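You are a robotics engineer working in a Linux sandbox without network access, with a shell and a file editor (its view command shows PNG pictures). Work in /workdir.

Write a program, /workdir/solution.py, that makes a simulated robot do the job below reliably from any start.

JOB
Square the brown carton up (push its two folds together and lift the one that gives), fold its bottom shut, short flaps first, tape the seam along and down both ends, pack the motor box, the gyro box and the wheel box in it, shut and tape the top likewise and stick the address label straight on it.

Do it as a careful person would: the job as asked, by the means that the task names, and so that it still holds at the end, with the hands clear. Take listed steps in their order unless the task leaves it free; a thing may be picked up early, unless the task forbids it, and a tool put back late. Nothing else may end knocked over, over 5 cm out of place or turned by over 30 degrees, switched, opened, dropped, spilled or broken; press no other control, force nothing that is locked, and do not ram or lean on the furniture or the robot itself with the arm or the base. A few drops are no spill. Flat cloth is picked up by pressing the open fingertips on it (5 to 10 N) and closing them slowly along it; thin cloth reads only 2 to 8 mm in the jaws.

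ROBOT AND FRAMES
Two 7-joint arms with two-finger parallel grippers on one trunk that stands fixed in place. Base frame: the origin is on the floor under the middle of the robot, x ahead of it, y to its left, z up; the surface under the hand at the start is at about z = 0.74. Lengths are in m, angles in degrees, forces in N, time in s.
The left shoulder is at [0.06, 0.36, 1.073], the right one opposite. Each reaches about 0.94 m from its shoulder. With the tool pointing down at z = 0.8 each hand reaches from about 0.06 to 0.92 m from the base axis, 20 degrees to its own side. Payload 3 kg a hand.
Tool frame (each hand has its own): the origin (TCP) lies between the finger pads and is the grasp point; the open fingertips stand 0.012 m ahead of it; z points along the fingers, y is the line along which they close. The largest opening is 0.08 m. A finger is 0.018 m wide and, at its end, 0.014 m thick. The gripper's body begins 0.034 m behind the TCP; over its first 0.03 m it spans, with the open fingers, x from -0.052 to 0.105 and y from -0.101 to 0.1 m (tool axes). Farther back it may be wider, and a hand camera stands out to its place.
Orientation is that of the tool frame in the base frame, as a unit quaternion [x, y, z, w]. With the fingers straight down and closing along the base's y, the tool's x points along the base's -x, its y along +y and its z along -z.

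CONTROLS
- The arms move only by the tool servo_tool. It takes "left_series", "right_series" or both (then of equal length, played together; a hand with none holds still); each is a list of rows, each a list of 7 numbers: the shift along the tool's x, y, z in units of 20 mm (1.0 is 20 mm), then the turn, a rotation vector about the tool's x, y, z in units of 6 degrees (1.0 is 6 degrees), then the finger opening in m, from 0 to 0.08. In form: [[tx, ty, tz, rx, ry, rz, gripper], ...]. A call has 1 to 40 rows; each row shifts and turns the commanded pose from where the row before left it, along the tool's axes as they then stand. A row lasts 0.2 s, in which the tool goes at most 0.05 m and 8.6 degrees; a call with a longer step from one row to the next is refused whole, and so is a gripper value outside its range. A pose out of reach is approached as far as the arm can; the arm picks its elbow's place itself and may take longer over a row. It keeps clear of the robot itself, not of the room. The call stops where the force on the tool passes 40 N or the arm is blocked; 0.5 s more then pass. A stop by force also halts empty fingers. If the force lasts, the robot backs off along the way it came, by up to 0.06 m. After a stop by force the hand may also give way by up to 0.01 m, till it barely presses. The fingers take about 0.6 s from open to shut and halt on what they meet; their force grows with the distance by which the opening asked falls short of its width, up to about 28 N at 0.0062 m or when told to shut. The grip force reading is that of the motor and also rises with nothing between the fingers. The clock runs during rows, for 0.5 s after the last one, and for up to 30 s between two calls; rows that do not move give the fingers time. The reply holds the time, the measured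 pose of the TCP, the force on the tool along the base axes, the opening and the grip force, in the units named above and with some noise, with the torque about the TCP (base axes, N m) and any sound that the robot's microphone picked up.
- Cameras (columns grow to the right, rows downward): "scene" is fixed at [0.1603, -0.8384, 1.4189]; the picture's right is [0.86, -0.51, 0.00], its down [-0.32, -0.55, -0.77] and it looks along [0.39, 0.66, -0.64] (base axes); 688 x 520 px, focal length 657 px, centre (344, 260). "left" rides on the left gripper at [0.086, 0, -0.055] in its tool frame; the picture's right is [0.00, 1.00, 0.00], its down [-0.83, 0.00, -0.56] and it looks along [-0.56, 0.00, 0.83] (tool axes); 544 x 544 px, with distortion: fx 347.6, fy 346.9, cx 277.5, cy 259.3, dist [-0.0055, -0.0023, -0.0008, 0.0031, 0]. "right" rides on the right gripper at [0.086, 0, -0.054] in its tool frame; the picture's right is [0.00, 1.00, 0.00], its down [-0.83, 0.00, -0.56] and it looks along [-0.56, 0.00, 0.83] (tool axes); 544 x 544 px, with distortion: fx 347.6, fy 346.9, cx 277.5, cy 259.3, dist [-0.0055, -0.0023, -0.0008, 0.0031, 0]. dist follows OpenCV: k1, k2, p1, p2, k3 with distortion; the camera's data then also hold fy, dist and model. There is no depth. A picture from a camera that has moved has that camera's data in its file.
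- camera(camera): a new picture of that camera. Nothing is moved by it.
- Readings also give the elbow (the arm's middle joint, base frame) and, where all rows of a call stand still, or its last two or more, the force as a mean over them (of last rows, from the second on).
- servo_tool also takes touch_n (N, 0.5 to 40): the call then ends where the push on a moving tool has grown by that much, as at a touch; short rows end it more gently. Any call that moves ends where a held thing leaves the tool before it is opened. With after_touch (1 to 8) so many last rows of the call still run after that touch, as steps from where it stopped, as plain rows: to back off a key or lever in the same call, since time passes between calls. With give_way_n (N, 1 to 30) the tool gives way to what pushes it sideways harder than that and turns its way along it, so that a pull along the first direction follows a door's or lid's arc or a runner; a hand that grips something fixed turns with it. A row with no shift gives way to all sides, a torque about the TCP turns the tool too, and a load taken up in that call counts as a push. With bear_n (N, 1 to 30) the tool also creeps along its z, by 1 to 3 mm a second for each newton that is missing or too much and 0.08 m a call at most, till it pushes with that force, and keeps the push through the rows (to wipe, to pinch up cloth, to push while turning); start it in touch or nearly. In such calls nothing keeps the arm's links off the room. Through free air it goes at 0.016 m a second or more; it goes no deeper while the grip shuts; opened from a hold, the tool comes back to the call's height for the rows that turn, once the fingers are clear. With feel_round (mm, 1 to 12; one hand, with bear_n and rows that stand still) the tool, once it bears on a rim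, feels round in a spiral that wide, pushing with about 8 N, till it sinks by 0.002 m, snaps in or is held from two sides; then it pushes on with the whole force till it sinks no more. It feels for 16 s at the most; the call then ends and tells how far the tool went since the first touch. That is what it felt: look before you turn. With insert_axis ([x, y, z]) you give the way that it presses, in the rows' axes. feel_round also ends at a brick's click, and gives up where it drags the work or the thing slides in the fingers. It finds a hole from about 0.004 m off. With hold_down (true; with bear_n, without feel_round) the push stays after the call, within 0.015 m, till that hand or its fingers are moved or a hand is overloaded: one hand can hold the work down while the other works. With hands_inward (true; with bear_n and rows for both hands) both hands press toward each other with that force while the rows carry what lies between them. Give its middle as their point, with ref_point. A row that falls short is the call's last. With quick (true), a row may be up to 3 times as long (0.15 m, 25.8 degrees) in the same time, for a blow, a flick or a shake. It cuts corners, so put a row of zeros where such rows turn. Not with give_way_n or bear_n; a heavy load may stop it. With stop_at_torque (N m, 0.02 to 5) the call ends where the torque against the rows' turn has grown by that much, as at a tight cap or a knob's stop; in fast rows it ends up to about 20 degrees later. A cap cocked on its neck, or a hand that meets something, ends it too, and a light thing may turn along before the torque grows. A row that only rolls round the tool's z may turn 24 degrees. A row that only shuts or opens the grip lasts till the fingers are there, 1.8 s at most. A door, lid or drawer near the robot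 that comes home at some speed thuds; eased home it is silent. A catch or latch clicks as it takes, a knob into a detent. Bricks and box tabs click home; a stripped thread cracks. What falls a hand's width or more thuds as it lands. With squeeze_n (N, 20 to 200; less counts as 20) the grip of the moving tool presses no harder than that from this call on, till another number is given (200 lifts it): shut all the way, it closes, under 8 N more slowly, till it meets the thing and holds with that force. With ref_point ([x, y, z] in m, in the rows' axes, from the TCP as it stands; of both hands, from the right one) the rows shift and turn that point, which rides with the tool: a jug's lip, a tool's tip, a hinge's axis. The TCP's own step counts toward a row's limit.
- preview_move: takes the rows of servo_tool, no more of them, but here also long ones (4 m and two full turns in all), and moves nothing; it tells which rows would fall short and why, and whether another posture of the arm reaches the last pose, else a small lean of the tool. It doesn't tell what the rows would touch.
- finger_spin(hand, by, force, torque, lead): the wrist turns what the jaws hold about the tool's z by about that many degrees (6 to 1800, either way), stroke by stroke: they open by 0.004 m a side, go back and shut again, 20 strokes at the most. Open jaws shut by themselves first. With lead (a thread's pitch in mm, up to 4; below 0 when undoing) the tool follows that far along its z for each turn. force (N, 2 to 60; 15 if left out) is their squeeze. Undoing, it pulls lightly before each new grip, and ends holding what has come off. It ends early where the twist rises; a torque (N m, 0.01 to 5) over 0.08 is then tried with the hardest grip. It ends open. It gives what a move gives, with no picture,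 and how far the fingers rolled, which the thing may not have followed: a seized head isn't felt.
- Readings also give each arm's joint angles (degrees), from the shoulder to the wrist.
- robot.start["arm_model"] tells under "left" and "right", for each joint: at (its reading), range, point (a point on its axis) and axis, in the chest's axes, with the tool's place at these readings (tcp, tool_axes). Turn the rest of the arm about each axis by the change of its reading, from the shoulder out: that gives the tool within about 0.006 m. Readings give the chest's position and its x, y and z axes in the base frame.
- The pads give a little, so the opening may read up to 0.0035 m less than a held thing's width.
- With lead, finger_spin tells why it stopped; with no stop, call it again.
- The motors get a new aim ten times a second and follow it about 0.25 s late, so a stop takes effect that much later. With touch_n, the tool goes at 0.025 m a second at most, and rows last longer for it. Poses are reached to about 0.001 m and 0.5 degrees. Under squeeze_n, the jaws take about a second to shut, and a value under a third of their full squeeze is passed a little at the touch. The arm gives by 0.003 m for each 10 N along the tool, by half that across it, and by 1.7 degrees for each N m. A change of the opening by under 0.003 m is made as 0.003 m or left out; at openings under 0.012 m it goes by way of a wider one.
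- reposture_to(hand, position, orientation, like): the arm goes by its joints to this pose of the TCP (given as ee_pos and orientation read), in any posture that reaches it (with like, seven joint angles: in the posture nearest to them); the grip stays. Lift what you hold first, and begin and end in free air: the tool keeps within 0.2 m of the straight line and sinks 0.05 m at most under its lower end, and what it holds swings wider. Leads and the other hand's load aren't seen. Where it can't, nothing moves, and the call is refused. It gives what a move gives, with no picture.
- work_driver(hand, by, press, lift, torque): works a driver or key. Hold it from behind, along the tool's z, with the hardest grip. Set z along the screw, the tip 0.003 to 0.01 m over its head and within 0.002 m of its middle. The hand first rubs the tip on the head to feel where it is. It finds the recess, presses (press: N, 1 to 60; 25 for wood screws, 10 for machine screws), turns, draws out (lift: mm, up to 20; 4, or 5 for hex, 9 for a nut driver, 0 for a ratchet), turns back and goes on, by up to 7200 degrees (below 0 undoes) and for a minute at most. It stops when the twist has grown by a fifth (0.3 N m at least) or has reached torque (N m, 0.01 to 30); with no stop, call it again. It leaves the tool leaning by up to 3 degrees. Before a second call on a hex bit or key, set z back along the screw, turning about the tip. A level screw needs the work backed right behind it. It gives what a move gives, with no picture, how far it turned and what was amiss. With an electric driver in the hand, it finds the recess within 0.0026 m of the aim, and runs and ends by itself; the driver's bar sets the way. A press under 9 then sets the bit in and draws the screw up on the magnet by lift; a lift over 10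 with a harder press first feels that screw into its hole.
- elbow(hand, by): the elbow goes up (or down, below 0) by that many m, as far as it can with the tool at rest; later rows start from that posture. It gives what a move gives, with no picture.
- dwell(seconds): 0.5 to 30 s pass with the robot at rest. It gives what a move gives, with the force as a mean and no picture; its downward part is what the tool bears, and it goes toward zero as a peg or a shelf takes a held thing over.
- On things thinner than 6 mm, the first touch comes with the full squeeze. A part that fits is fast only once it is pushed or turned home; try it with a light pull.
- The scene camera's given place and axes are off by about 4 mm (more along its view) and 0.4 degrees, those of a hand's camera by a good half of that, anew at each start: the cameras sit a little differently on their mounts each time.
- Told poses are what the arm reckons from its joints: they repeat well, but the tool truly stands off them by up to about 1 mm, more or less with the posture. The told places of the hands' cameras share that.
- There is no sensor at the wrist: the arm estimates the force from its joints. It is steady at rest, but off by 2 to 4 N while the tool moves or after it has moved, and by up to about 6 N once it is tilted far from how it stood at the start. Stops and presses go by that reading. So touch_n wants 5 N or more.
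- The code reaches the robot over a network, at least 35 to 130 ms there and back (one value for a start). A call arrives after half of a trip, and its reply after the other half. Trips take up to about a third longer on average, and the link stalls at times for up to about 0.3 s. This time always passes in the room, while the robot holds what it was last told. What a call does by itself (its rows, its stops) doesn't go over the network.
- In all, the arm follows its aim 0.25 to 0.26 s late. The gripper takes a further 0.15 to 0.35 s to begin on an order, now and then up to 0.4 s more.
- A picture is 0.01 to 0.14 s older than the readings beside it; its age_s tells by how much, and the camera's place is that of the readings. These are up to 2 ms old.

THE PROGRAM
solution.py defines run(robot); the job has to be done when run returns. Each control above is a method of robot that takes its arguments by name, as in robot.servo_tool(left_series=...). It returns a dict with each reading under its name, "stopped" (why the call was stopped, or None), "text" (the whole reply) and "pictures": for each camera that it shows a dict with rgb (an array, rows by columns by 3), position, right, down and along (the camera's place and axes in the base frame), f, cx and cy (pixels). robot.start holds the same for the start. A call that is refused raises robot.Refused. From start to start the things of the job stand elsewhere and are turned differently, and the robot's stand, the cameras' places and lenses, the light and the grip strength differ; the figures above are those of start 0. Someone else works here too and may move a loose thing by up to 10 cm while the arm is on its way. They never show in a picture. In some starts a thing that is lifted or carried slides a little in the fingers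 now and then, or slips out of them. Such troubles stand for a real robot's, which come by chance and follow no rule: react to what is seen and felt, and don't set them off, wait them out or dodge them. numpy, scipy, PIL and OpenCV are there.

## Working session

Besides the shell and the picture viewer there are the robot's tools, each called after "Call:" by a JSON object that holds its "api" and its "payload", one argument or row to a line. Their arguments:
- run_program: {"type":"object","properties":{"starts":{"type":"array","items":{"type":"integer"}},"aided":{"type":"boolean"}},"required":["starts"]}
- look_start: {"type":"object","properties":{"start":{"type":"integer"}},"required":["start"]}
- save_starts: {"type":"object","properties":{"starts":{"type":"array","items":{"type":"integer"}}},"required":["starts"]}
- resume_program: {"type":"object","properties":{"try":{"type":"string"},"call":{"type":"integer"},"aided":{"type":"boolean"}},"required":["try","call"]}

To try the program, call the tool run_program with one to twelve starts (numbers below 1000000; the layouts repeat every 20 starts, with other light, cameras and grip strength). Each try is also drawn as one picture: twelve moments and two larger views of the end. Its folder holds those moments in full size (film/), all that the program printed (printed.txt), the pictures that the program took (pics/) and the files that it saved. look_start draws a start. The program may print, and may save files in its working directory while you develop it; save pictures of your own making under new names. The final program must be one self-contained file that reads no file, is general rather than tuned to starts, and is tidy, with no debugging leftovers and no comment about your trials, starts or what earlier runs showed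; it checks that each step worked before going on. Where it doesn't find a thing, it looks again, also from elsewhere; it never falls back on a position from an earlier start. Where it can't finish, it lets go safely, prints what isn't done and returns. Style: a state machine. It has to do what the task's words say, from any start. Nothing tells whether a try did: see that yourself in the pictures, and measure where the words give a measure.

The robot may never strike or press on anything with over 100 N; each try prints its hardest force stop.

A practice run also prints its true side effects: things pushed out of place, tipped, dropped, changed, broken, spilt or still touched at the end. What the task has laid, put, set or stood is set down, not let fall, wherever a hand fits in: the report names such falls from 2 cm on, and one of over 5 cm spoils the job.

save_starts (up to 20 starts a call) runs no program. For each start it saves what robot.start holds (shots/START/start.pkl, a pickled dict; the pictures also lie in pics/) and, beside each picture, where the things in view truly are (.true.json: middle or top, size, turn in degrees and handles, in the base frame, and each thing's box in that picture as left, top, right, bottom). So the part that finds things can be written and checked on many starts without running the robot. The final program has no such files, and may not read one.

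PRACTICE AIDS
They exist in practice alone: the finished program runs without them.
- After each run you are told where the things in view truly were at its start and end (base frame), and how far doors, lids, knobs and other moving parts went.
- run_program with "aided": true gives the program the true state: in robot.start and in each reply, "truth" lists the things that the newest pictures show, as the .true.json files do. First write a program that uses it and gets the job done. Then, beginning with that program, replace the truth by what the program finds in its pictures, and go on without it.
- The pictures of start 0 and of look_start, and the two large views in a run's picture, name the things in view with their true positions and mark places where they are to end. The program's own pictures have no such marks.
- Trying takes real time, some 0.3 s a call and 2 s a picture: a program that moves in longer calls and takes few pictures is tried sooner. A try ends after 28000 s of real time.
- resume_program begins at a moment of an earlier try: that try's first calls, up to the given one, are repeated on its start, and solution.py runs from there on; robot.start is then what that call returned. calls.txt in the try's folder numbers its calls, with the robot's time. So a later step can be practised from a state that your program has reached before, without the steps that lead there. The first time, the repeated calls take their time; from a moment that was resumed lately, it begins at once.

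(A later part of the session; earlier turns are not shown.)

View /workdir/tmp/m.png

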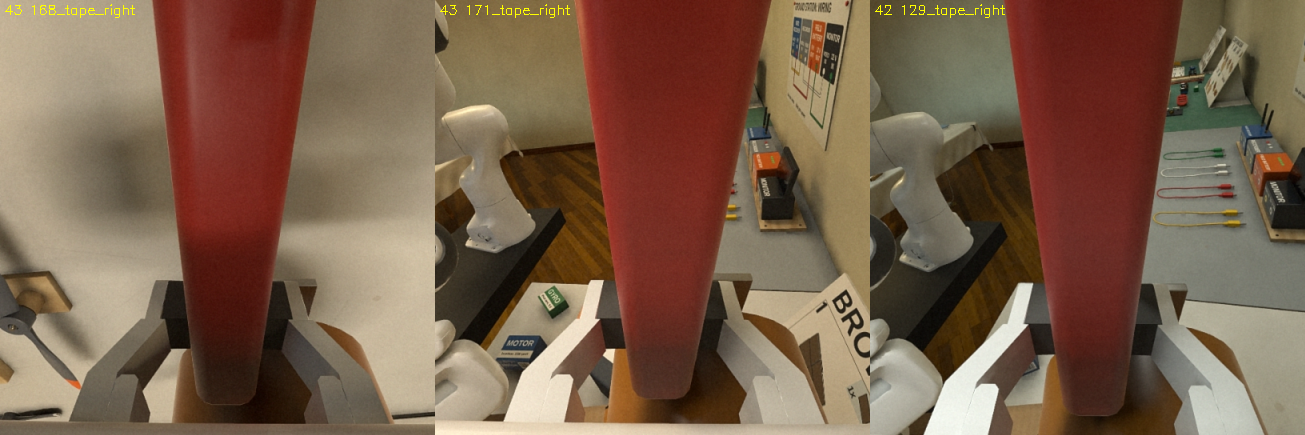

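```bash
cd /workdir; cat src/a_base.py src/b_arms.py src/c_moves.py
```

```text
"""Square, shut, tape, pack, close and label a carton with two arms."""

import math
import re
from collections import Counter
from contextlib import contextmanager, suppress
from typing import NamedTuple

import cv2
import numpy as np
from scipy.optimize import least_squares, minimize
from scipy.spatial.transform import Rotation

# ---------------------------------------------------------------- geometry

X, Y, Z = np.eye(3)
ORIGIN = np.zeros(3)


def vec(*values):
    return np.array(values, float)


def unit(v):
    return v / np.linalg.norm(v)


def sin(degrees):
    return math.sin(math.radians(degrees))


def cos(degrees):
    return math.cos(math.radians(degrees))


def wrap(degrees, period=360):
    """The equal angle nearest to zero."""
    return (degrees + period / 2) % period - period / 2


def heading(v):
    return math.degrees(math.atan2(v[1], v[0]))


def span(start, stop, step):
    """Values after start, up to stop, at most step apart."""
    count = max(1, math.ceil(abs(stop - start) / step - 1e-9))
    return np.linspace(start, stop, count + 1)[1:]


def turned(axis, degrees):
    return cv2.Rodrigues(axis * math.radians(degrees))[0]


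def axes(z, x):
    """The orientation with that z axis and its x axis nearest to x."""
    z = unit(z)
    x = unit(x - z * (x @ z))
    return np.column_stack([x, np.cross(z, x), z])


class Pose(NamedTuple):
    p: np.ndarray
    R: np.ndarray

    def __call__(self, points):
        return self.p + np.asarray(points) @ self.R.T

    def __matmul__(self, other):
        return Pose(self(other.p), self.R @ other.R)

    def inverse(self):
        return Pose(-self.p @ self.R, self.R.T)

    def shifted(self, shift):
        return Pose(self.p + shift, self.R)

    def blend(self, other, share):
        turn = Rotation.from_matrix(self.R.T @ other.R).as_rotvec()
        return Pose(self.p + share * (other.p - self.p), self.R @ cv2.Rodrigues(share * turn)[0])

    def angle_to(self, other):
        return math.degrees(math.acos(np.clip((np.trace(self.R.T @ other.R) - 1) / 2, -1, 1)))

    @property
    def yaw(self):
        return heading(self.R[:, 0])


def place(x, y, z, yaw=0.0):
    return Pose(vec(x, y, z), turned(Z, yaw))


def twist(axis, degrees):
    return Pose(ORIGIN, turned(axis, degrees))


def apart(a, b):
    return np.linalg.norm((a.p - b.p)[:2])


def circle(radius, count=48):
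    return np.array([vec(radius * cos(angle), radius * sin(angle), 0) for angle in np.arange(count) * 360 / count])


def put(own, point, R):
    """The pose with orientation R whose own point lies at point."""
    return Pose(point - R @ own, R)


# ---------------------------------------------------------------- the things

TABLE = 0.74

# The carton's frame lies in the middle of its walls, x along the seam, z toward the end in work.
LENGTH, WIDTH = 0.095, 0.0675  # half of the inside
BOARD = 0.0035
FLAP = 0.067
SHORT_HINGE, LONG_HINGE, LID = 0.0415, 0.0455, 0.0465
ON_SIDE, ON_FLAPS, ON_BOTTOM = TABLE + 0.071, TABLE + 0.113, TABLE + LID  # heights of that middle
FLAT_LENGTH, FLAT_WIDTH = LENGTH + WIDTH, 0.1115

BOXES = {"motor box": vec(0.068, 0.048, 0.036), "gyro box": vec(0.060, 0.042, 0.026),
         "wheel box": vec(0.086, 0.045, 0.030)}

# The gun's frame lies where its handle is gripped, x toward the roller, y toward the roll.
GUN_HEIGHT = TABLE + 0.029
ROLLER = vec(0.194, -0.033, 0)
ROLL, ROLL_RADIUS = vec(0.0875, 0.0265, 0), 0.055
TAIL = 0.052  # of tape down each end

LEAFLET_LEAN = 36


class Trouble(Exception):
    """A step did not go as it should."""


class OutOfReach(Trouble):
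    """A hand fell short of a pose."""

    def __str__(self):
        return f"the {self.args[0]} hand fell short"


class Lost(Trouble):
    """A thing has slipped out of the hands."""


class Unseen(Trouble):
    """A thing was not found in the pictures."""

    def __str__(self):
        return f"the {self.args[0]} was not found"


def expect(condition, trouble, kind=Trouble):
    if not condition:
        raise kind(trouble)


# ---------------------------------------------------------------- the arms

HANDS = LEFT, RIGHT = "left", "right"
SIDE = {LEFT: 1, RIGHT: -1}
SHOULDER = {hand: vec(0.06, 0.36 * SIDE[hand], 1.073) for hand in HANDS}
DOWN = axes(-Z, -X)
WRIST_MIDDLE = -45
CLEAR_HEIGHT = 1.04
PARK = {LEFT: Pose(vec(0.44, 0.24, 1.08), DOWN), RIGHT: Pose(vec(0.44, -0.52, 1.08), DOWN)}
PARK_JOINTS = {LEFT: [18, -25, 0, 145, 0, 60, 18], RIGHT: [-23, -23, 0, 143, 0, 60, -23]}
ELBOW_OUT = [-38, 36, 58, 96, -15, 80, -78]  # of the right arm, so that the left hand can work beside its forearm
WRIST_ACROSS = [45, 0, 0, 140, 115, 30, -135]  # of the left arm, so that its hand can point to the right


def hand_parts(opening):
    """Boxes that outline a hand: fingers, palm, motor, camera and wrist."""
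    return [((-0.009, opening / 2, -0.034), (0.009, opening / 2 + 0.015, 0.012)),
            ((-0.009, -opening / 2 - 0.015, -0.034), (0.009, -opening / 2, 0.012)),
            ((-0.019, -0.102, -0.15), (0.019, 0.102, -0.036)),
            ((-0.052, -0.016, -0.078), (-0.026, 0.016, -0.034)),
            ((0.067, -0.013, -0.075), (0.105, 0.013, -0.036)),
            ((-0.042, -0.042, -0.26), (0.042, 0.042, -0.1))]


def lean_and_spin(R):
    """Splits an orientation into a lean from the vertical and a spin from DOWN."""
    axis = np.cross(-Z, R[:, 2])
    size = np.linalg.norm(axis)
    lean = axis / size * math.atan2(size, -R[2, 2]) if size > 1e-9 else ORIGIN
    return lean, heading(-cv2.Rodrigues(-lean)[0] @ R[:, 0])


def wrist_angle(hand, pose, near=WRIST_MIDDLE):
    """About what the last joint reads at that pose, and the spin that goes with it."""
    bearing = heading(pose.p - SHOULDER[hand])
    angle = near + wrap(SIDE[hand] * (lean_and_spin(pose.R)[1] - bearing) - near)
    return angle, bearing + SIDE[hand] * angle


def within_reach(hand, pose):
    """That pose, drawn in or out if the arm would be stretched or folded up."""
    arm = pose(-0.23 * Z) - SHOULDER[hand]
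    out, limits = math.hypot(*arm[:2]), np.sqrt(np.maximum(vec(0.3, 0.76) ** 2 - arm[2] ** 2, 0))
    return pose.shifted((np.clip(out, *limits) - out) * unit(arm * (X + Y)))


class Arms:
    """Moves the hands through poses given in the base frame."""

    def __init__(self, robot):
        self.robot = robot
        self.reading = robot.start
        self.aim = {hand: self.pose(hand) for hand in HANDS}
        self.opening = {hand: float(np.clip(self.gap(hand), 0, 0.08)) for hand in HANDS}
        self.heard = ""
        self.trail = []

    def pose(self, hand):
        turn = Rotation.from_quat(self.reading[hand + "_orientation"])
        return Pose(vec(*self.reading[hand + "_ee_pos"]), turn.as_matrix())

    def gap(self, hand):
        return self.reading[hand + "_finger_gap"]

    def holds(self, hand):
        """Whether the shut fingers are kept apart by something thick."""
        return self.opening[hand] == 0 and self.gap(hand) > 0.012

    def squeeze(self):
        """By how much a thing between the hands keeps them farther apart than they were told to be."""
        return np.linalg.norm(self.pose(LEFT).p - self.pose(RIGHT).p) - np.linalg.norm(self.aim[LEFT].p - self.aim[RIGHT].p)

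    def order(self, control, **arguments):
        try:
            self.reading = getattr(self.robot, control)(**arguments)
        except self.robot.Refused as refusal:
            raise Trouble(f"the robot refused: {refusal}") from None
        self.heard += " ".join(str(value) for key, value in self.reading.items() if "heard" in key)

    def dwell(self, seconds):
        self.order("dwell", seconds=seconds)

    def settle(self, hands=HANDS):
        """Takes the measured poses for the commanded ones."""
        for hand in hands:
            self.aim[hand] = self.pose(hand)

    def rows(self, hand, poses):
        rows, last = [], self.aim[hand]
        for pose in poses:
            step = last.inverse() @ pose
            turn = Rotation.from_matrix(step.R).as_rotvec(degrees=True)
            rows.append([*map(float, step.p / 0.02), *map(float, turn / 6), self.opening[hand]])
            last = pose
        return rows

    def play(self, paths, **options):
        """One row for each pose. Tells whether a touch that was asked for ended it."""
        count = len(next(iter(paths.values())))
        for first in range(0, count, 40):
            part = {hand: path[first:first + 40] for hand, path in paths.items()}
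            holding = [hand for hand in part if self.holds(hand)]
            self.order("servo_tool", **{hand + "_series": self.rows(hand, path) for hand, path in part.items()}, **options)
            stopped = self.reading["stopped"] or ""
            row = re.search(r"row (\d+)", stopped)
            gone = int(row[1]) - 1 if row else 40
            self.trail.append(({hand: [self.aim[hand], *path[:gone]] for hand, path in part.items()}, dict(self.opening)))
            self.aim.update({hand: path[-1] for hand, path in part.items()})
            touched = "touch_n" in options and "force on the tool" in stopped
            short = [hand for hand in part if hand + " hand out of reach" in self.reading["text"]]
            if stopped or short:
                self.settle(HANDS if stopped and "changed by" not in stopped else part)
            expect(all(map(self.holds, holding)), "a thing has slipped out of the fingers", Lost)
            if touched:
                return True
            expect(not stopped, "a move was " + stopped.split(";")[0].split(" (the")[0])
            if short:
                raise OutOfReach(short[0])
        return False

    def move(self, ways, opening=None, step=0.04, turn=8, **options):
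        """Straight lines from pose to pose; with two hands, their poses are reached together."""
        if opening is not None:
            self.opening.update({hand: float(opening) for hand in ways})
        paths = {hand: [] for hand in ways}
        now = {hand: self.aim[hand] for hand in ways}
        for goals in zip(*ways.values()):
            goals = dict(zip(ways, goals))
            size = max(max(np.linalg.norm(goal.p - now[hand].p) / step, goal.angle_to(now[hand]) / turn)
                       for hand, goal in goals.items())
            for hand, goal in goals.items():
                paths[hand] += [now[hand].blend(goal, share) for share in span(0, 1, 1 / max(size, 1))]
            now = goals
        return self.play(paths, **options)

    def shift(self, hands, by, **options):
        return self.move({hand: [self.aim[hand].shifted(by)] for hand in hands}, **options)

    def grip(self, hand, opening):
        self.opening[hand] = float(opening)
        self.order("servo_tool", **{hand + "_series": self.rows(hand, [self.aim[hand]])})
        self.trail.append(({hand: [self.aim[hand]]}, dict(self.opening)))

    @contextmanager
    def undone_on_trouble(self):
        """If something goes wrong within, the hands go back the way they came, and so put back what they hold."""
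        self.trail = []
        try:
            yield
        except Lost:
            raise
        except Trouble:
            for ways, openings in self.trail[::-1]:
                for hand in ways:
                    if self.opening[hand] != openings[hand]:
                        self.grip(hand, openings[hand])
                self.move({hand: way[::-1] for hand, way in ways.items()}, step=0.02, turn=8.5)
            raise

    def flight(self, hand, goal, height):
        """Up, over and down, turning the way that the wrist allows."""
        start = self.aim[hand]
        spins = (wrist_angle(hand, start, self.reading[hand + "_joint angles"][6])[1],
                 wrist_angle(hand, goal)[1])
        leans = lean_and_spin(start.R)[0], lean_and_spin(goal.R)[0]
        ends = [pose.shifted(Z * max(0, height - pose.p[2])) for pose in (start, goal)]
        size = max(np.linalg.norm(ends[1].p - ends[0].p) / 0.045,
                   math.hypot(spins[1] - spins[0], math.degrees(np.linalg.norm(leans[1] - leans[0]))) / 7.5)
        over = [Pose(ends[0].p + share * (ends[1].p - ends[0].p),
                     cv2.Rodrigues(leans[0] + share * (leans[1] - leans[0]))[0]
                     @ turned(Z, spins[0] + share * (spins[1] - spins[0])) @ DOWN)
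                for share in span(0, 1, 1 / max(size, 1))]
        return [ends[0]], over, [goal]

    def fly(self, goals, opening, height):
        ways = {hand: [] for hand in goals}
        for legs in zip(*(self.flight(hand, goal, height) for hand, goal in goals.items())):
            count = max(map(len, legs))
            for hand, leg in zip(goals, legs):
                ways[hand] += leg + leg[-1:] * (count - len(leg))
        self.move(ways, opening=opening, step=0.048, turn=8.4)

    def travel(self, goals, opening=None, height=CLEAR_HEIGHT):
        """Takes hands through free air, above that height; an arm that runs into a joint's end starts anew from its park."""
        try:
            self.fly(goals, opening, height)
        except OutOfReach as short:
            hand, = short.args
            self.reposture(hand, PARK[hand], PARK_JOINTS[hand])
            self.fly(goals, opening, height)

    def reposture(self, hand, pose, joints):
        """Takes a hand to that pose, with the arm's joints about at those angles."""
        self.order("reposture_to", hand=hand, position=pose.p.tolist(), like=joints,
                   orientation=Rotation.from_matrix(pose.R).as_quat().tolist())
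        if self.reading["stopped"]:
            self.settle()
            raise Trouble(f"the {hand} arm was stopped while it changed its posture")
        self.aim[hand] = pose

    def park(self, hands=HANDS):
        """Takes the hands out of the way, and elbows that have wandered back to their usual places."""
        self.travel({hand: PARK[hand] for hand in hands})
        for hand in hands:
            if np.abs(vec(*self.reading[hand + "_joint angles"]) - PARK_JOINTS[hand]).max() > 15:
                self.reposture(hand, PARK[hand], PARK_JOINTS[hand])

# ---------------------------------------------------------------- where the hands go
# Each function gives hand poses in the frame of the thing that is worked on.

NEAR_EDGE, FAR_EDGE = vec(0.009, 0, 0.012), vec(-0.009, 0, 0.012)  # of the fingertips, as from the camera
GUN_GRIP = Pose(ORIGIN, np.diag([-1.0, 1, -1]))
CLAMP_OPENING, HOLD_OPENING, SHORT_OPENING = 0.03, 0.042, 0.055
GRASP_SLACK = 0.02  # by which the jaws are wider than a box
FAR_LEAN = 15  # of the gun at the carton's far end


def leaning(push, degrees, camera):
    """Fingers down and tipped toward push; camera tells the side on which the camera rides."""
    return axes(push * sin(degrees) - Z * cos(degrees), camera)


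def at(frame, beats):
    """Turns a list of {hand: pose in that frame} into {hand: list of poses in the base frame}."""
    return {hand: [frame @ beat[hand] for beat in beats] for hand in beats[0]}


def backstop(rise=0.0):
    """The left fingertips behind the flat carton's left fold."""
    return put(FAR_EDGE, vec(-FLAT_LENGTH - 0.0075, 0, rise), leaning(X, 5, -X))


def at_fold(x, z):
    """The right fingertips at the flat carton's right fold."""
    return put(NEAR_EDGE, vec(x, 0, z), leaning(-X, 20, -X))


def at_both_folds():
    return {LEFT: backstop(0.007), RIGHT: at_fold(FLAT_LENGTH + 0.01, 0.0082)}


def opening_arc(angle):
    """Where the right fold is led while the walls stand at that angle, and how the backstop rises.

    Past the ride angle the left wall leans on the left hand's body, and the carton slides away from it.
    """
    ride, arm = 49.7, 0.0625
    leaned = np.clip(angle, ride, 98)
    x = 0.138 + 2 * WIDTH * (cos(angle) - 1) + np.interp(angle, (10, 30), (0, 0.008)) + arm * (cos(ride) - cos(leaned))
    z = 0.0082 + 2 * WIDTH * (sin(angle) - 0.035) - np.interp(angle, (50, 60), (0, 0.002))
    return x, z, arm * (sin(leaned) - sin(ride))


def tube_hold(gap, rise=0.0):
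    """Both hands from above on the end walls of the squared tube, which lies with its top flaps toward y.

    They are rolled, so that the two fingertips of each bear at different heights and keep the walls upright.
    """
    reach = LENGTH + BOARD + gap
    return {LEFT: put(FAR_EDGE, vec(-reach, 0, 0.044 + rise), turned(X, 20) @ leaning(X, 22, -X)),
            RIGHT: put(NEAR_EDGE, vec(reach, 0, 0.044 + rise), turned(X, -20) @ leaning(-X, 22, -X))}


def tube_clamp(gap):
    """Both hands from the sides on the tube's end walls, rolled so that they can tip it a quarter turn."""
    down = Y * sin(55) - Z * cos(55)
    return {hand: put(NEAR_EDGE, vec(0, -0.018, 0.038) - inward * (LENGTH + BOARD + gap),
                      axes(inward * cos(18) + down * sin(18), inward))
            for hand, inward in ((LEFT, X), (RIGHT, -X))}


def flap_pinch(rise=0.0):
    """The right hand astride the upright right long flap."""
    return Pose(vec(0, -WIDTH - BOARD / 2, LONG_HINGE + FLAP - 0.016 + rise), DOWN)



def on_short_flaps(inside, height):
    """Each hand astride an end wall, its inner fingertip that far inside and above the hinge."""
    beat = {}
    for hand, inward in ((LEFT, X), (RIGHT, -X)):
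        R = leaning(inward, 18, SIDE[hand] * Y) @ turned(Y, -18)
        finger = vec(0, math.copysign(SHORT_OPENING / 2, R[:, 1] @ inward), 0.012)
        beat[hand] = put(finger, inward * (inside - LENGTH) + Z * (SHORT_HINGE + height), R)
    return beat


def on_long_flaps(angle, rise=0.0):
    """The fingertips on the outside of the long flaps, folded in by that angle."""
    beat = {}
    for hand in HANDS:
        inward = -SIDE[hand] * Y
        R = leaning(inward, 22, -inward)
        along, face = inward * sin(angle) + Z * cos(angle), Z * sin(angle) - inward * cos(angle)
        reach = FLAP * along + 0.019 * R[:, 2] if angle < -22 else 0.048 * along
        point = -inward * WIDTH + Z * (LONG_HINGE + rise) + reach + BOARD * face - SIDE[hand] * 0.02 * X
        beat[hand] = put(FAR_EDGE, point, R)
    return beat


def in_long_flaps(angle, rise=0.0):
    """The fingertips on the inside of the long flaps, folded in by that angle."""
    beat = {}
    for hand in HANDS:
        inward = -SIDE[hand] * Y
        point = (-inward * WIDTH + Z * (LONG_HINGE + rise) - SIDE[hand] * 0.02 * X
                 + 0.05 * (inward * sin(angle) + Z * cos(angle)))
        beat[hand] = put(NEAR_EDGE, point, leaning(inward, 20, -inward))
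    return beat


def on_both_short_flaps(rise):
    """The left fingertips on both short flaps, out of the right long flap's sweep."""
    return put(NEAR_EDGE, vec(0, 0.04, SHORT_HINGE + rise), leaning(-Y, 12, Y))


def box_grip(size, rise=0.0):
    """A hand on the box's upper rim, a little toward the end at which its camera rides."""
    return Pose(vec(-0.014, 0, size[2] / 2 + 0.003 + rise), DOWN)


def in_carton(end, height):
    """A hand between the short flaps, toward that end (1 is far, -1 near), its camera toward the other."""
    return Pose(vec(0.029 * end, 0, height), axes(-Z, -end * X))


def across_seam(rise):
    """The left fingertips on both long flaps, near the robot's end, the wrist away from the right arm."""
    push = vec(cos(50), -sin(50), 0)
    return put(NEAR_EDGE, vec(-0.06, 0, LID + rise), leaning(push, 30, -push))


def beside_seam(rise):
    """The left fingertips on the left edge of the lid, out of the gun's way."""
    return put(NEAR_EDGE, vec(-0.01, 0.058, LID + rise), leaning(-Y, 30, Y))


def gun_at(x, z, lean):
    """The gun with its roller there, running toward the robot, its handle leaning back by that angle."""
    nose, roll = -Z * cos(lean) - X * sin(lean), X * cos(lean) - Z * sin(lean)
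    return put(ROLLER, vec(x, 0, z), np.column_stack([nose, roll, np.cross(nose, roll)]))


def gun_way(*stations):
    """Poses of the gun through stations of (x, z, lean), close enough to keep the roller on its line."""
    poses = []
    for start, stop in zip(stations, stations[1:]):
        start, stop = vec(*start), vec(*stop)
        size = max(math.hypot(*(stop - start)[:2]) / 0.007, abs(stop[2] - start[2]) / 3, 1)
        poses += [gun_at(*(start + share * (stop - start))) for share in span(0, 1, 1 / size)]
    return poses


def side_clamp(lean, gap):
    """Both hands on the long walls of the carton standing upright, leaning from above by that angle.

    With a lean below 0 they lean from below, and the fingertips' other edge bears.
    """
    beat = {}
    for hand in HANDS:
        inward = -SIDE[hand] * Y
        R = axes(inward * cos(lean) - Z * sin(lean), Z)
        edge, height = (NEAR_EDGE, 0.022) if lean >= 0 else (FAR_EDGE, 0.004)
        beat[hand] = put(edge, height * Z - inward * (WIDTH + BOARD + gap), R)
    return beat


CAMERA = Pose(vec(0.086, 0, -0.055), Rotation.from_matrix(
    np.column_stack([Y, vec(-0.828, 0, -0.561), vec(-0.561, 0, 0.828)])).as_matrix())


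def viewpoint(target, bearing, elevation, distance):
    """The hand whose camera sees the target from that bearing, clear of its own fingers."""
    back = vec(cos(bearing), sin(bearing), 0)
    eye = target + distance * (back * cos(elevation) + Z * sin(elevation))
    along = -back * cos(elevation - 8) - Z * sin(elevation - 8)
    return Pose(eye, axes(along, np.cross(back, Z))) @ CAMERA.inverse()



def on_label(x, z, pitch):
    """The left hand holding the label by the end from which the frame's x runs."""
    return Pose(vec(x, 0, z), axes(X * cos(pitch) - Z * sin(pitch), Y))


def label_press(x, z, lean=0):
    """The right fingertips side by side on the label, leaning away from the left hand."""
    return put(NEAR_EDGE if lean else 0.012 * Z, vec(x, 0, z), leaning(-X, lean, X))


def above(point, attempt=0):
    """A viewpoint over that point of the table; each further attempt looks from elsewhere."""
    bearing, elevation = ((180, 76), (150, 68), (210, 68))[attempt % 3]
    return viewpoint(vec(np.clip(point[0], 0.42, 0.7), point[1], TABLE), bearing, elevation, 0.42)


def around(pose, attempt=0):
    """Viewpoints for both hands, across opposite corners of the carton."""
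    bearing = 65 + wrap(pose.yaw - 15, 90) + (0, -18, 18)[attempt % 3]
    return {hand: viewpoint(pose.p, bearing - 180 * (hand == RIGHT), 48, 0.33 + 0.03 * (attempt > 0)) for hand in HANDS}


def facing_ends(pose, attempt=0):
    """Viewpoints from which the left hand sees the carton's lid and far end, the right hand its lid and near end."""
    bearing = pose.yaw + (36, 28, 44)[attempt % 3]
    return {hand: viewpoint(pose.p, bearing - 180 * (hand == RIGHT), 42, 0.37) for hand in HANDS}
```

```bash
cd /workdir; cat src/d_eyes.py
```

```text
# ---------------------------------------------------------------- seeing

def ramp(value, low, high):
    """0 at low, 1 at high."""
    return np.clip((value - low) / (high - low), 0, 1)


def corners(low, high):
    return np.stack(np.meshgrid(*zip(low, high)), -1).reshape(-1, 3)


def closed(image, size):
    return cv2.morphologyEx(image, cv2.MORPH_CLOSE, cv2.getStructuringElement(cv2.MORPH_ELLIPSE, (size, size)))


# How well a pixel's redness, yellowness and brightness suit a colour.
COLOURS = {
    "card": lambda r, y, b: ramp(r, 0.04, 0.11) * ramp(y, 0.07, 0.15) * ramp(r, 0.5, 0.42) * np.maximum(ramp(y, 0.52, 0.44), ramp(b, -0.8, -0.65)),
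    "red": lambda r, y, b: ramp(r - np.maximum(y, 0), 0.15, 0.3),
    "motor box": lambda r, y, b: ramp(-r - y, 0.15, 0.27),
    "gyro box": lambda r, y, b: ramp(y - r, 0.12, 0.28) * ramp(r, -0.02, -0.1),
    "wheel box": lambda r, y, b: np.maximum(ramp(r, 0.42, 0.5), ramp(r - y / 2, 0.09, 0.15)) * ramp(y, -0.02, 0.03),
    "dark": lambda r, y, b: ramp(b, -0.4, -0.6) * ramp(np.abs(r + 0.04), 0.16, 0.1) * ramp(np.abs(y + 0.05), 0.2, 0.13),
    "white": lambda r, y, b: ramp(b, -0.55, -0.35) * ramp(np.hypot(r, y), 0.2, 0.1),
}


def table_tones(tones, rgb):
    """The redness, yellowness and brightness of the white table."""
    red, yellow, bright = tones
    pale = (np.abs(red - 0.05) < 0.14) & (np.abs(yellow - 0.1) < 0.17) & (bright > np.percentile(bright, 97) - 0.5)
    white = pale & (np.max(rgb, 2) < 250)
    if white.sum() < 2000:
        white = bright >= np.percentile(bright, 90)
    return np.array([np.median(red[white]), np.median(yellow[white]), np.median(bright[pale | white])], np.float32)


class View:
    """A hand camera's picture, with its colours taken relative to the white table."""

    def __init__(self, picture, hand, opening, white=None):
        self.hand = hand
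        self.eye = Pose(vec(*picture["position"]), np.column_stack([picture[axis] for axis in ("right", "down", "along")]))
        self.focal, self.centre = vec(picture["f"], picture.get("fy", picture["f"])), vec(picture["cx"], picture["cy"])
        self.dist = vec(*picture.get("dist", [0] * 5))
        light = np.log(cv2.GaussianBlur(np.asarray(picture["rgb"], np.float32), (0, 0), 0.8) + 8)
        tones = np.stack([light[..., 0] - light[..., 1], light[..., 1] - light[..., 2], light[..., 1]])
        self.white = table_tones(tones, picture["rgb"]) if white is None else white
        self.red, self.yellow, self.bright = tones - self.white[:, None, None]
        self.free = np.ones(self.bright.shape, np.uint8)
        finger = corners((-0.013, opening / 2 - 0.003, -0.034), (0.014, opening / 2 + 0.03, 0.016))
        for part in (finger, finger * vec(1, -1, 1), corners((-0.02, -0.1, -0.04), (0.023, 0.1, -0.033))):
            self.hide(hand(part))
        self.maps = {}

    def hide(self, part):
        """Leaves out what lies behind that convex part."""
        cv2.fillConvexPoly(self.free, cv2.convexHull(self.pixels(part).astype(np.int32)), 0)

    def correct(self, mount_error):
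        self.eye = Pose(self.eye(mount_error), self.eye.R)
        return self

    def votes(self, colour):
        """1 where that colour shows, -1 where it doesn't, 0 behind the fingers."""
        if colour not in self.maps:
            match = COLOURS[colour](self.red, self.yellow, self.bright).astype(np.float32)
            if colour in BOXES:
                match = closed(match, 2 * int(3.2 / (self.eye.p[2] - TABLE)) + 1)
            self.maps[colour] = (2 * match - 1) * self.free
        return self.maps[colour]

    def pixels(self, points):
        local = (points - self.eye.p) @ self.eye.R
        xy = local[..., :2] / np.maximum(local[..., 2:], 0.01)
        k1, k2, p1, p2, _ = self.dist
        r2 = np.minimum((xy ** 2).sum(-1, keepdims=True), 2)
        tangential = vec(p2, p1)
        return (xy * (1 + k1 * r2 + k2 * r2 ** 2 + 2 * (xy @ tangential)[..., None]) + r2 * tangential) * self.focal + self.centre

    def sample(self, image, points):
        """The image's values at those points; nan where they aren't seen."""
        pixels = self.pixels(points).astype(np.float32)
        rows = pixels.reshape(-1, pixels.shape[-2], 2)
        image = np.where(self.free, image, np.float32("nan"))
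        return cv2.remap(image, rows, None, cv2.INTER_LINEAR, borderValue=math.nan).reshape(pixels.shape[:-1])

    def count(self, colour, parts):
        """The sum of the votes within the outline of those convex parts, and the outline's area."""
        outlines = [self.pixels(part) for part in parts]
        points, size = np.vstack(outlines), self.free.shape[::-1]
        low, high = (np.clip(corner, 0, size).astype(int) for corner in (points.min(0), points.max(0) + 2))
        if (high <= low).any():
            return 0.0, 0
        mask = np.zeros((high - low)[::-1], np.uint8)
        for outline in outlines:
            cv2.fillConvexPoly(mask, cv2.convexHull((16 * (outline - low)).astype(np.int32)), 1, shift=4)
        area = cv2.countNonZero(mask)
        return cv2.mean(self.votes(colour)[low[1]:high[1], low[0]:high[0]], mask)[0] * area, area


PADS = np.array([[0.002, -0.0445, 0.0004], [0.002, 0.0445, 0.0004]])  # the middles of the dark pads, with the jaws wide open


def find_mount_error(views):
    """How far a camera sits from its told place, in its own axes, by where its views show the pads."""
    view, brightest = views[0], np.max([view.bright for view in views], 0)
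    pads, seen = view.hand(PADS), []
    for corner in np.maximum(view.pixels(pads).astype(int) - 75, 0):
        window = brightest[corner[1]:corner[1] + 150, corner[0]:corner[0] + 150]
        dark = cv2.morphologyEx((window < np.percentile(window, 8) + 0.5).astype(np.uint8), cv2.MORPH_OPEN, np.ones((7, 7)))
        _, _, stats, middles = cv2.connectedComponentsWithStats(dark)
        seen.append(corner + middles[1 + stats[1:, cv2.CC_STAT_AREA].argmax()])
    error = least_squares(lambda shift: (view.pixels(pads - view.eye.R @ shift) - seen).ravel(), ORIGIN, x_scale=0.001).x
    return error if np.linalg.norm(error) < 0.012 else ORIGIN


def mosaic(views, image, xs, ys, z):
    """Each view's image on a level plane: rows along x, columns along y."""
    points = np.stack(np.meshgrid(xs, ys, [z], indexing="ij"), -1)[:, :, 0]
    return np.array([view.sample(image(view), points) for view in views])


def mean_seen(images):
    seen = np.isfinite(images)
    return np.where(seen, images, 0).sum(0) / np.maximum(seen.sum(0), 1)


def spots(views, colour, z, radius, xs, ys, count=3):
    """Where, within those ranges, most of a disc at that height has the colour."""
    step = 0.004
    xs, ys = np.arange(*xs, step), np.arange(*ys, step)
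    image = mean_seen(mosaic(views, lambda view: view.votes(colour) + 1, xs, ys, z)).astype(np.float32)
    size = 2 * round(radius / step) + 1
    image = cv2.filter2D(image, -1, cv2.getStructuringElement(cv2.MORPH_ELLIPSE, (size, size)).astype(np.float32), borderType=cv2.BORDER_CONSTANT)
    found, least = [], image.max() / 2
    while len(found) < count and image.max() > least:
        i, j = np.unravel_index(image.argmax(), image.shape)
        found.append(vec(xs[i], ys[j], 0))
        cv2.circle(image, (int(j), int(i)), size, 0, -1)
    return found


def agreement(views, layers):
    """The votes for a model, given as layers of (colour, weight, convex parts), and the most that there could be."""
    counts = [(weight * votes, max(weight, 0) * area) for colour, weight, parts in layers for view in views
              for votes, area in [view.count(colour, parts)]]
    return np.sum(counts, 0)


def fit(views, model, guesses, steps):
    """The model's values that suit the views best, and how well they do (1 at best)."""
    loss = lambda values: -agreement(views, model(*values))[0]
    values = vec(*min(guesses, key=loss))
    for scale in (1, 0.4, 0.12):
        simplex = values + scale * np.vstack([np.zeros(len(values)), np.diag(steps)])
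        values = minimize(loss, values, method="Nelder-Mead", options=dict(initial_simplex=simplex, maxfev=22 * len(values))).x
    votes, most = agreement(views, model(*values))
    return values, votes / max(most, 1)


class Shape(NamedTuple):
    """How a rigid thing looks, in its own frame."""
    name: str
    height: float  # of its frame
    layers: list
    mark: np.ndarray  # the middle of a patch in the first layer's colour
    radius: float  # of that patch
    least: float  # agreement by which it counts as found
    period: int = 360


LABEL = corners((-0.045, -0.03, 0), (0.045, 0.03, 0))
LABEL_ON_FEEDER = place(-0.038, 0, 0)

FLAT = Shape("carton", TABLE, [("card", 1, [corners((-FLAT_LENGTH, -FLAT_WIDTH, 0.002), (FLAT_LENGTH, FLAT_WIDTH, 0.009))])],
             0.01 * Z, 0.12, 0.7, 180)
GUN = Shape("tape gun", GUN_HEIGHT,
            [("red", 1, [corners((-0.1, -0.011, -0.012), (0.03, 0.011, 0.014)), ROLL + circle(0.037, 24) + 0.026 * Z])],
            ROLL + 0.026 * Z, 0.037, 0.5)
FEEDER = Shape("label feeder", TABLE + 0.075,
               [("dark", 1, [corners((-0.059, -0.06, -0.075), (0.059, 0.06, 0)), LABEL_ON_FEEDER(LABEL)]),
                ("dark", -2, [LABEL_ON_FEEDER(LABEL)])], -0.025 * Z, 0.06, 0.4)


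def box_shape(name, floor=TABLE):
    half = BOXES[name] / 2
    return Shape(name, floor + half[2], [(name, 1, [corners(-half, half)])], half * Z, 0.03, 0.15, 180)


def fit_shape(views, shape, marks, yaws):
    """The pose of the thing, whose mark is near one of those points."""
    def pose(x, y, yaw):
        return put(shape.mark, vec(x, y, shape.height + shape.mark[2]), turned(Z, wrap(yaw)))

    def model(*values):
        frame = pose(*values)
        return [(colour, weight, [frame(part) for part in parts]) for colour, weight, parts in shape.layers]

    fits = [fit(views, model, [(*mark[:2], yaw) for yaw in yaws], (0.012, 0.012, 8)) for mark in marks]
    values, quality = max(fits, key=lambda fitted: agreement(views, model(*fitted[0]))[0], default=(ORIGIN, 0))
    if quality < shape.least:
        raise Unseen(shape.name)
    return pose(*values)


def find(views, shape, xs, ys):
    """The pose of the thing, wherever within those ranges it is."""
    marks = spots(views, shape.layers[0][0], shape.height + shape.mark[2], shape.radius, xs, ys)
    return fit_shape(views, shape, marks, range(0, shape.period, 6))


def find_near(views, shape, pose, within=0.13):
    x, y, _ = pose(shape.mark)
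    return find(views, shape, (x - within, x + within), (y - within, y + within))


def find_again(views, shape, pose):
    """The pose of the thing from close by; it has to be about where it was."""
    found = fit_shape(views, shape, [pose(shape.mark)], [pose.yaw])
    expect(apart(found, pose) < 0.012 and found.angle_to(pose) < 10, f"the {shape.name} has moved")
    return found


WORK_X, WORK_Y = (0.2, 0.9), (-0.55, 0.15)


def find_flat(views):
    """The flat carton, its x toward the fold that is farther from the slits in its upper layer."""
    flat = find(views, FLAT, WORK_X, WORK_Y)

    def slit(pose):
        points = np.stack(np.meshgrid(np.linspace(-0.04, -0.021, 20), np.r_[-0.1:-0.055:10j, 0.055:0.1:10j], [0.01]), -1)[:, :, 0]
        profiles = np.array([view.sample(view.bright, pose(points)) for view in views])
        return mean_seen((profiles.max(2) - profiles.min(2)).ravel())

    return max((flat, flat @ twist(Z, 180)), key=slit) @ place(-0.003, 0, 0)


def find_table(views):
    """The x of the table's front edge and the y of its left edge."""
    def edge(values, profile):
        rise = cv2.filter2D(profile, -1, np.sign(np.arange(-3.0, 4))[:, None], borderType=cv2.BORDER_REPLICATE)
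        if rise.max() < 1:
            raise Unseen("table's edge")
        return values[rise.argmax()]

    image = lambda xs, ys: mean_seen(mosaic(views, lambda view: (view.votes("white") + 1) / 2, xs, ys, TABLE))
    xs, ys = np.arange(0.2, 0.55, 0.003), np.arange(0.38, 0, -0.003)
    front = edge(xs, np.percentile(image(xs, np.arange(-0.45, 0.1, 0.01)), 80, axis=1))
    return front, edge(ys, np.percentile(image(front + np.arange(0.01, 0.15, 0.005), ys), 70, axis=0))


def find_leaflet(views, front):
    """The line of shadow at the foot of the leaflet that stands behind the work; its x runs across that line."""
    xs, ys = np.arange(0.36, 0.6, 0.002), np.arange(-0.12, 0.12, 0.008)
    points = np.stack(np.meshgrid(xs, ys, [0], indexing="ij"), -1)[:, :, 0]
    frames, strength = [place(front, -0.2, TABLE, yaw) for yaw in np.arange(-14, 14.1, 0.7)], []
    for frame in frames:
        bright = np.array([view.sample(view.bright, frame(points)) for view in views])
        beside = np.minimum(np.roll(bright, 9, 1), np.roll(bright, -3, 1))
        strength.append(np.median(mean_seen(np.clip(beside - bright, 0, 0.2) * (beside > -0.5)), 1))
    strength = np.array(strength)[:, 9:-3]
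    strong = np.flatnonzero(strength.max(0) > max(0.03, 0.6 * strength.max()))
    if not strong.size:
        raise Unseen("leaflet")
    nearest = strength[:, :strong[0] + 6]
    row, column = np.unravel_index(nearest.argmax(), nearest.shape)
    return frames[row] @ place(xs[9 + column], 0, 0)


FLAPS = {"far": X, "near": -X, "left": Y, "right": -Y}  # each with the way that its wall faces


def carton_shape(depth, shear, flaps):
    """The body, down to that depth, and the flaps, folded in by those angles."""
    half = vec(LENGTH + BOARD, WIDTH + BOARD, 0)
    parts = [corners(-half - depth * Z, half + LONG_HINGE * Z)]
    for outward, angle in zip(FLAPS.values(), flaps):
        hinge = outward * half + Z * (SHORT_HINGE if outward[0] else LONG_HINGE)
        tip = hinge + FLAP * (Z * cos(angle) - outward * sin(angle))
        side = np.cross(Z, outward) * half
        parts.append(np.array([hinge - side, hinge + side, tip - 0.96 * side, tip + 0.96 * side]))
    return [part + np.outer(part[:, 1], X) * sin(shear) for part in parts]


def find_tube(views, guess):
    """The squared carton lying on its side, and by how much its end walls lean."""
    def model(x, y, yaw, shear):
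        frame = place(x, y, ON_SIDE, yaw) @ twist(X, 90)
        return [("card", 1, [frame(part) for part in carton_shape(FLAT_WIDTH, shear, [0] * 4)])]

    starts = [guess.p, *spots(views, "card", ON_SIDE, 0.1, WORK_X, WORK_Y, 1)]
    (x, y, yaw, shear), quality = fit(views, model, [(*start[:2], guess.yaw + by, 0) for start in starts for by in range(-90, 90, 10)], (0.01, 0.01, 5, 8))
    if quality < 0.8:
        raise Unseen("carton")
    return place(x, y, ON_SIDE, TIP_YAW + wrap(yaw - TIP_YAW, 180)), shear


def find_carton(views, guess, flaps):
    """The upright carton and its flaps' angles. An angle that hardly shows in the outline stays as expected."""
    z, angles = guess.p[2], dict(flaps)

    def model(x, y, yaw, shear=0, **changed):
        parts = carton_shape(z - TABLE, shear, {**angles, **changed}.values())
        return [("card", 1, [place(x, y, z, yaw)(part) for part in parts])]

    def merit(flap, angle):
        return agreement(views, model(*values, **{flap: angle}))[0] - 2500 * min((angle - flaps[flap]) ** 2 / 1600, 1)

    starts = [guess.p, *spots(views, "card", z, 0.08, WORK_X, WORK_Y, 1)]
    guesses = [(*start[:2], guess.yaw + by, 0) for start in starts for by in range(-90, 90, 10)]
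    values, _ = fit(views, model, guesses, (0.01, 0.01, 5, 3))
    for steps in (range(-160, 161, 10), range(-8, 9, 2)):
        for flap, angle in angles.items():
            angles[flap] = max((angle + by for by in steps if -90 <= angle + by <= 90), key=lambda trial: merit(flap, trial))
        values, quality = fit(views, model, [values], (0.004, 0.004, 2, 3))
    if quality < 0.55:
        raise Unseen("carton")
    return place(*values[:2], z, values[2]), angles


def find_in_hand(view, name, held):
    """The pose of a box in the frame of the hand, in which it may have slid or tipped from held."""
    def pose(x, z, pitch):
        return Pose(held.p + vec(x, 0, z), turned(Y, pitch) @ held.R)

    body = corners(-BOXES[name] / 2, BOXES[name] / 2)
    guesses = [(x, z, pitch) for x in (-0.01, 0, 0.01) for z in (0, 0.005) for pitch in range(-30, 31, 10)]
    values, quality = fit([view], lambda *values: [(name, 1, [(view.hand @ pose(*values))(body)])], guesses, (0.004, 0.004, 5))
    expect(quality > 0.15, name, Unseen)
    return pose(*values)


def tape_shows(views, face, xs):
    """Whether, at each of those x, the middle of a face differs in colour from its two sides in one of the views."""
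    strips = [np.linspace(y - 0.009, y + 0.009, 9) for y in (-0.046, 0, 0.046)]
    points = face(np.stack(np.meshgrid(xs, np.concatenate(strips), [0], indexing="ij"), -1)[:, :, 0])
    contrasts = []
    for view in views:
        tones = np.array([view.sample(image, points) for image in (view.red, view.yellow / 2)])
        contrasts.append(np.hypot(*np.median(tones.reshape(2, -1, 3, 9), 3) @ vec(-0.5, 1, -0.5)))
    return (np.array(contrasts) > 0.022).any(0).all()


def is_taped(views, carton):
    """Whether tape runs along the lid and down both ends; the first view faces the far end, the other the near one."""
    ends = [carton @ Pose(outward * (LENGTH + BOARD) + LID * Z, axes(outward, -Z)) for outward in (X, -X)]
    return (tape_shows(views, carton.shifted(LID * Z), np.linspace(-0.085, 0.085, 9))
            and all(tape_shows([view], end, (0.014, 0.022, 0.03)) for view, end in zip(views, ends)))
```

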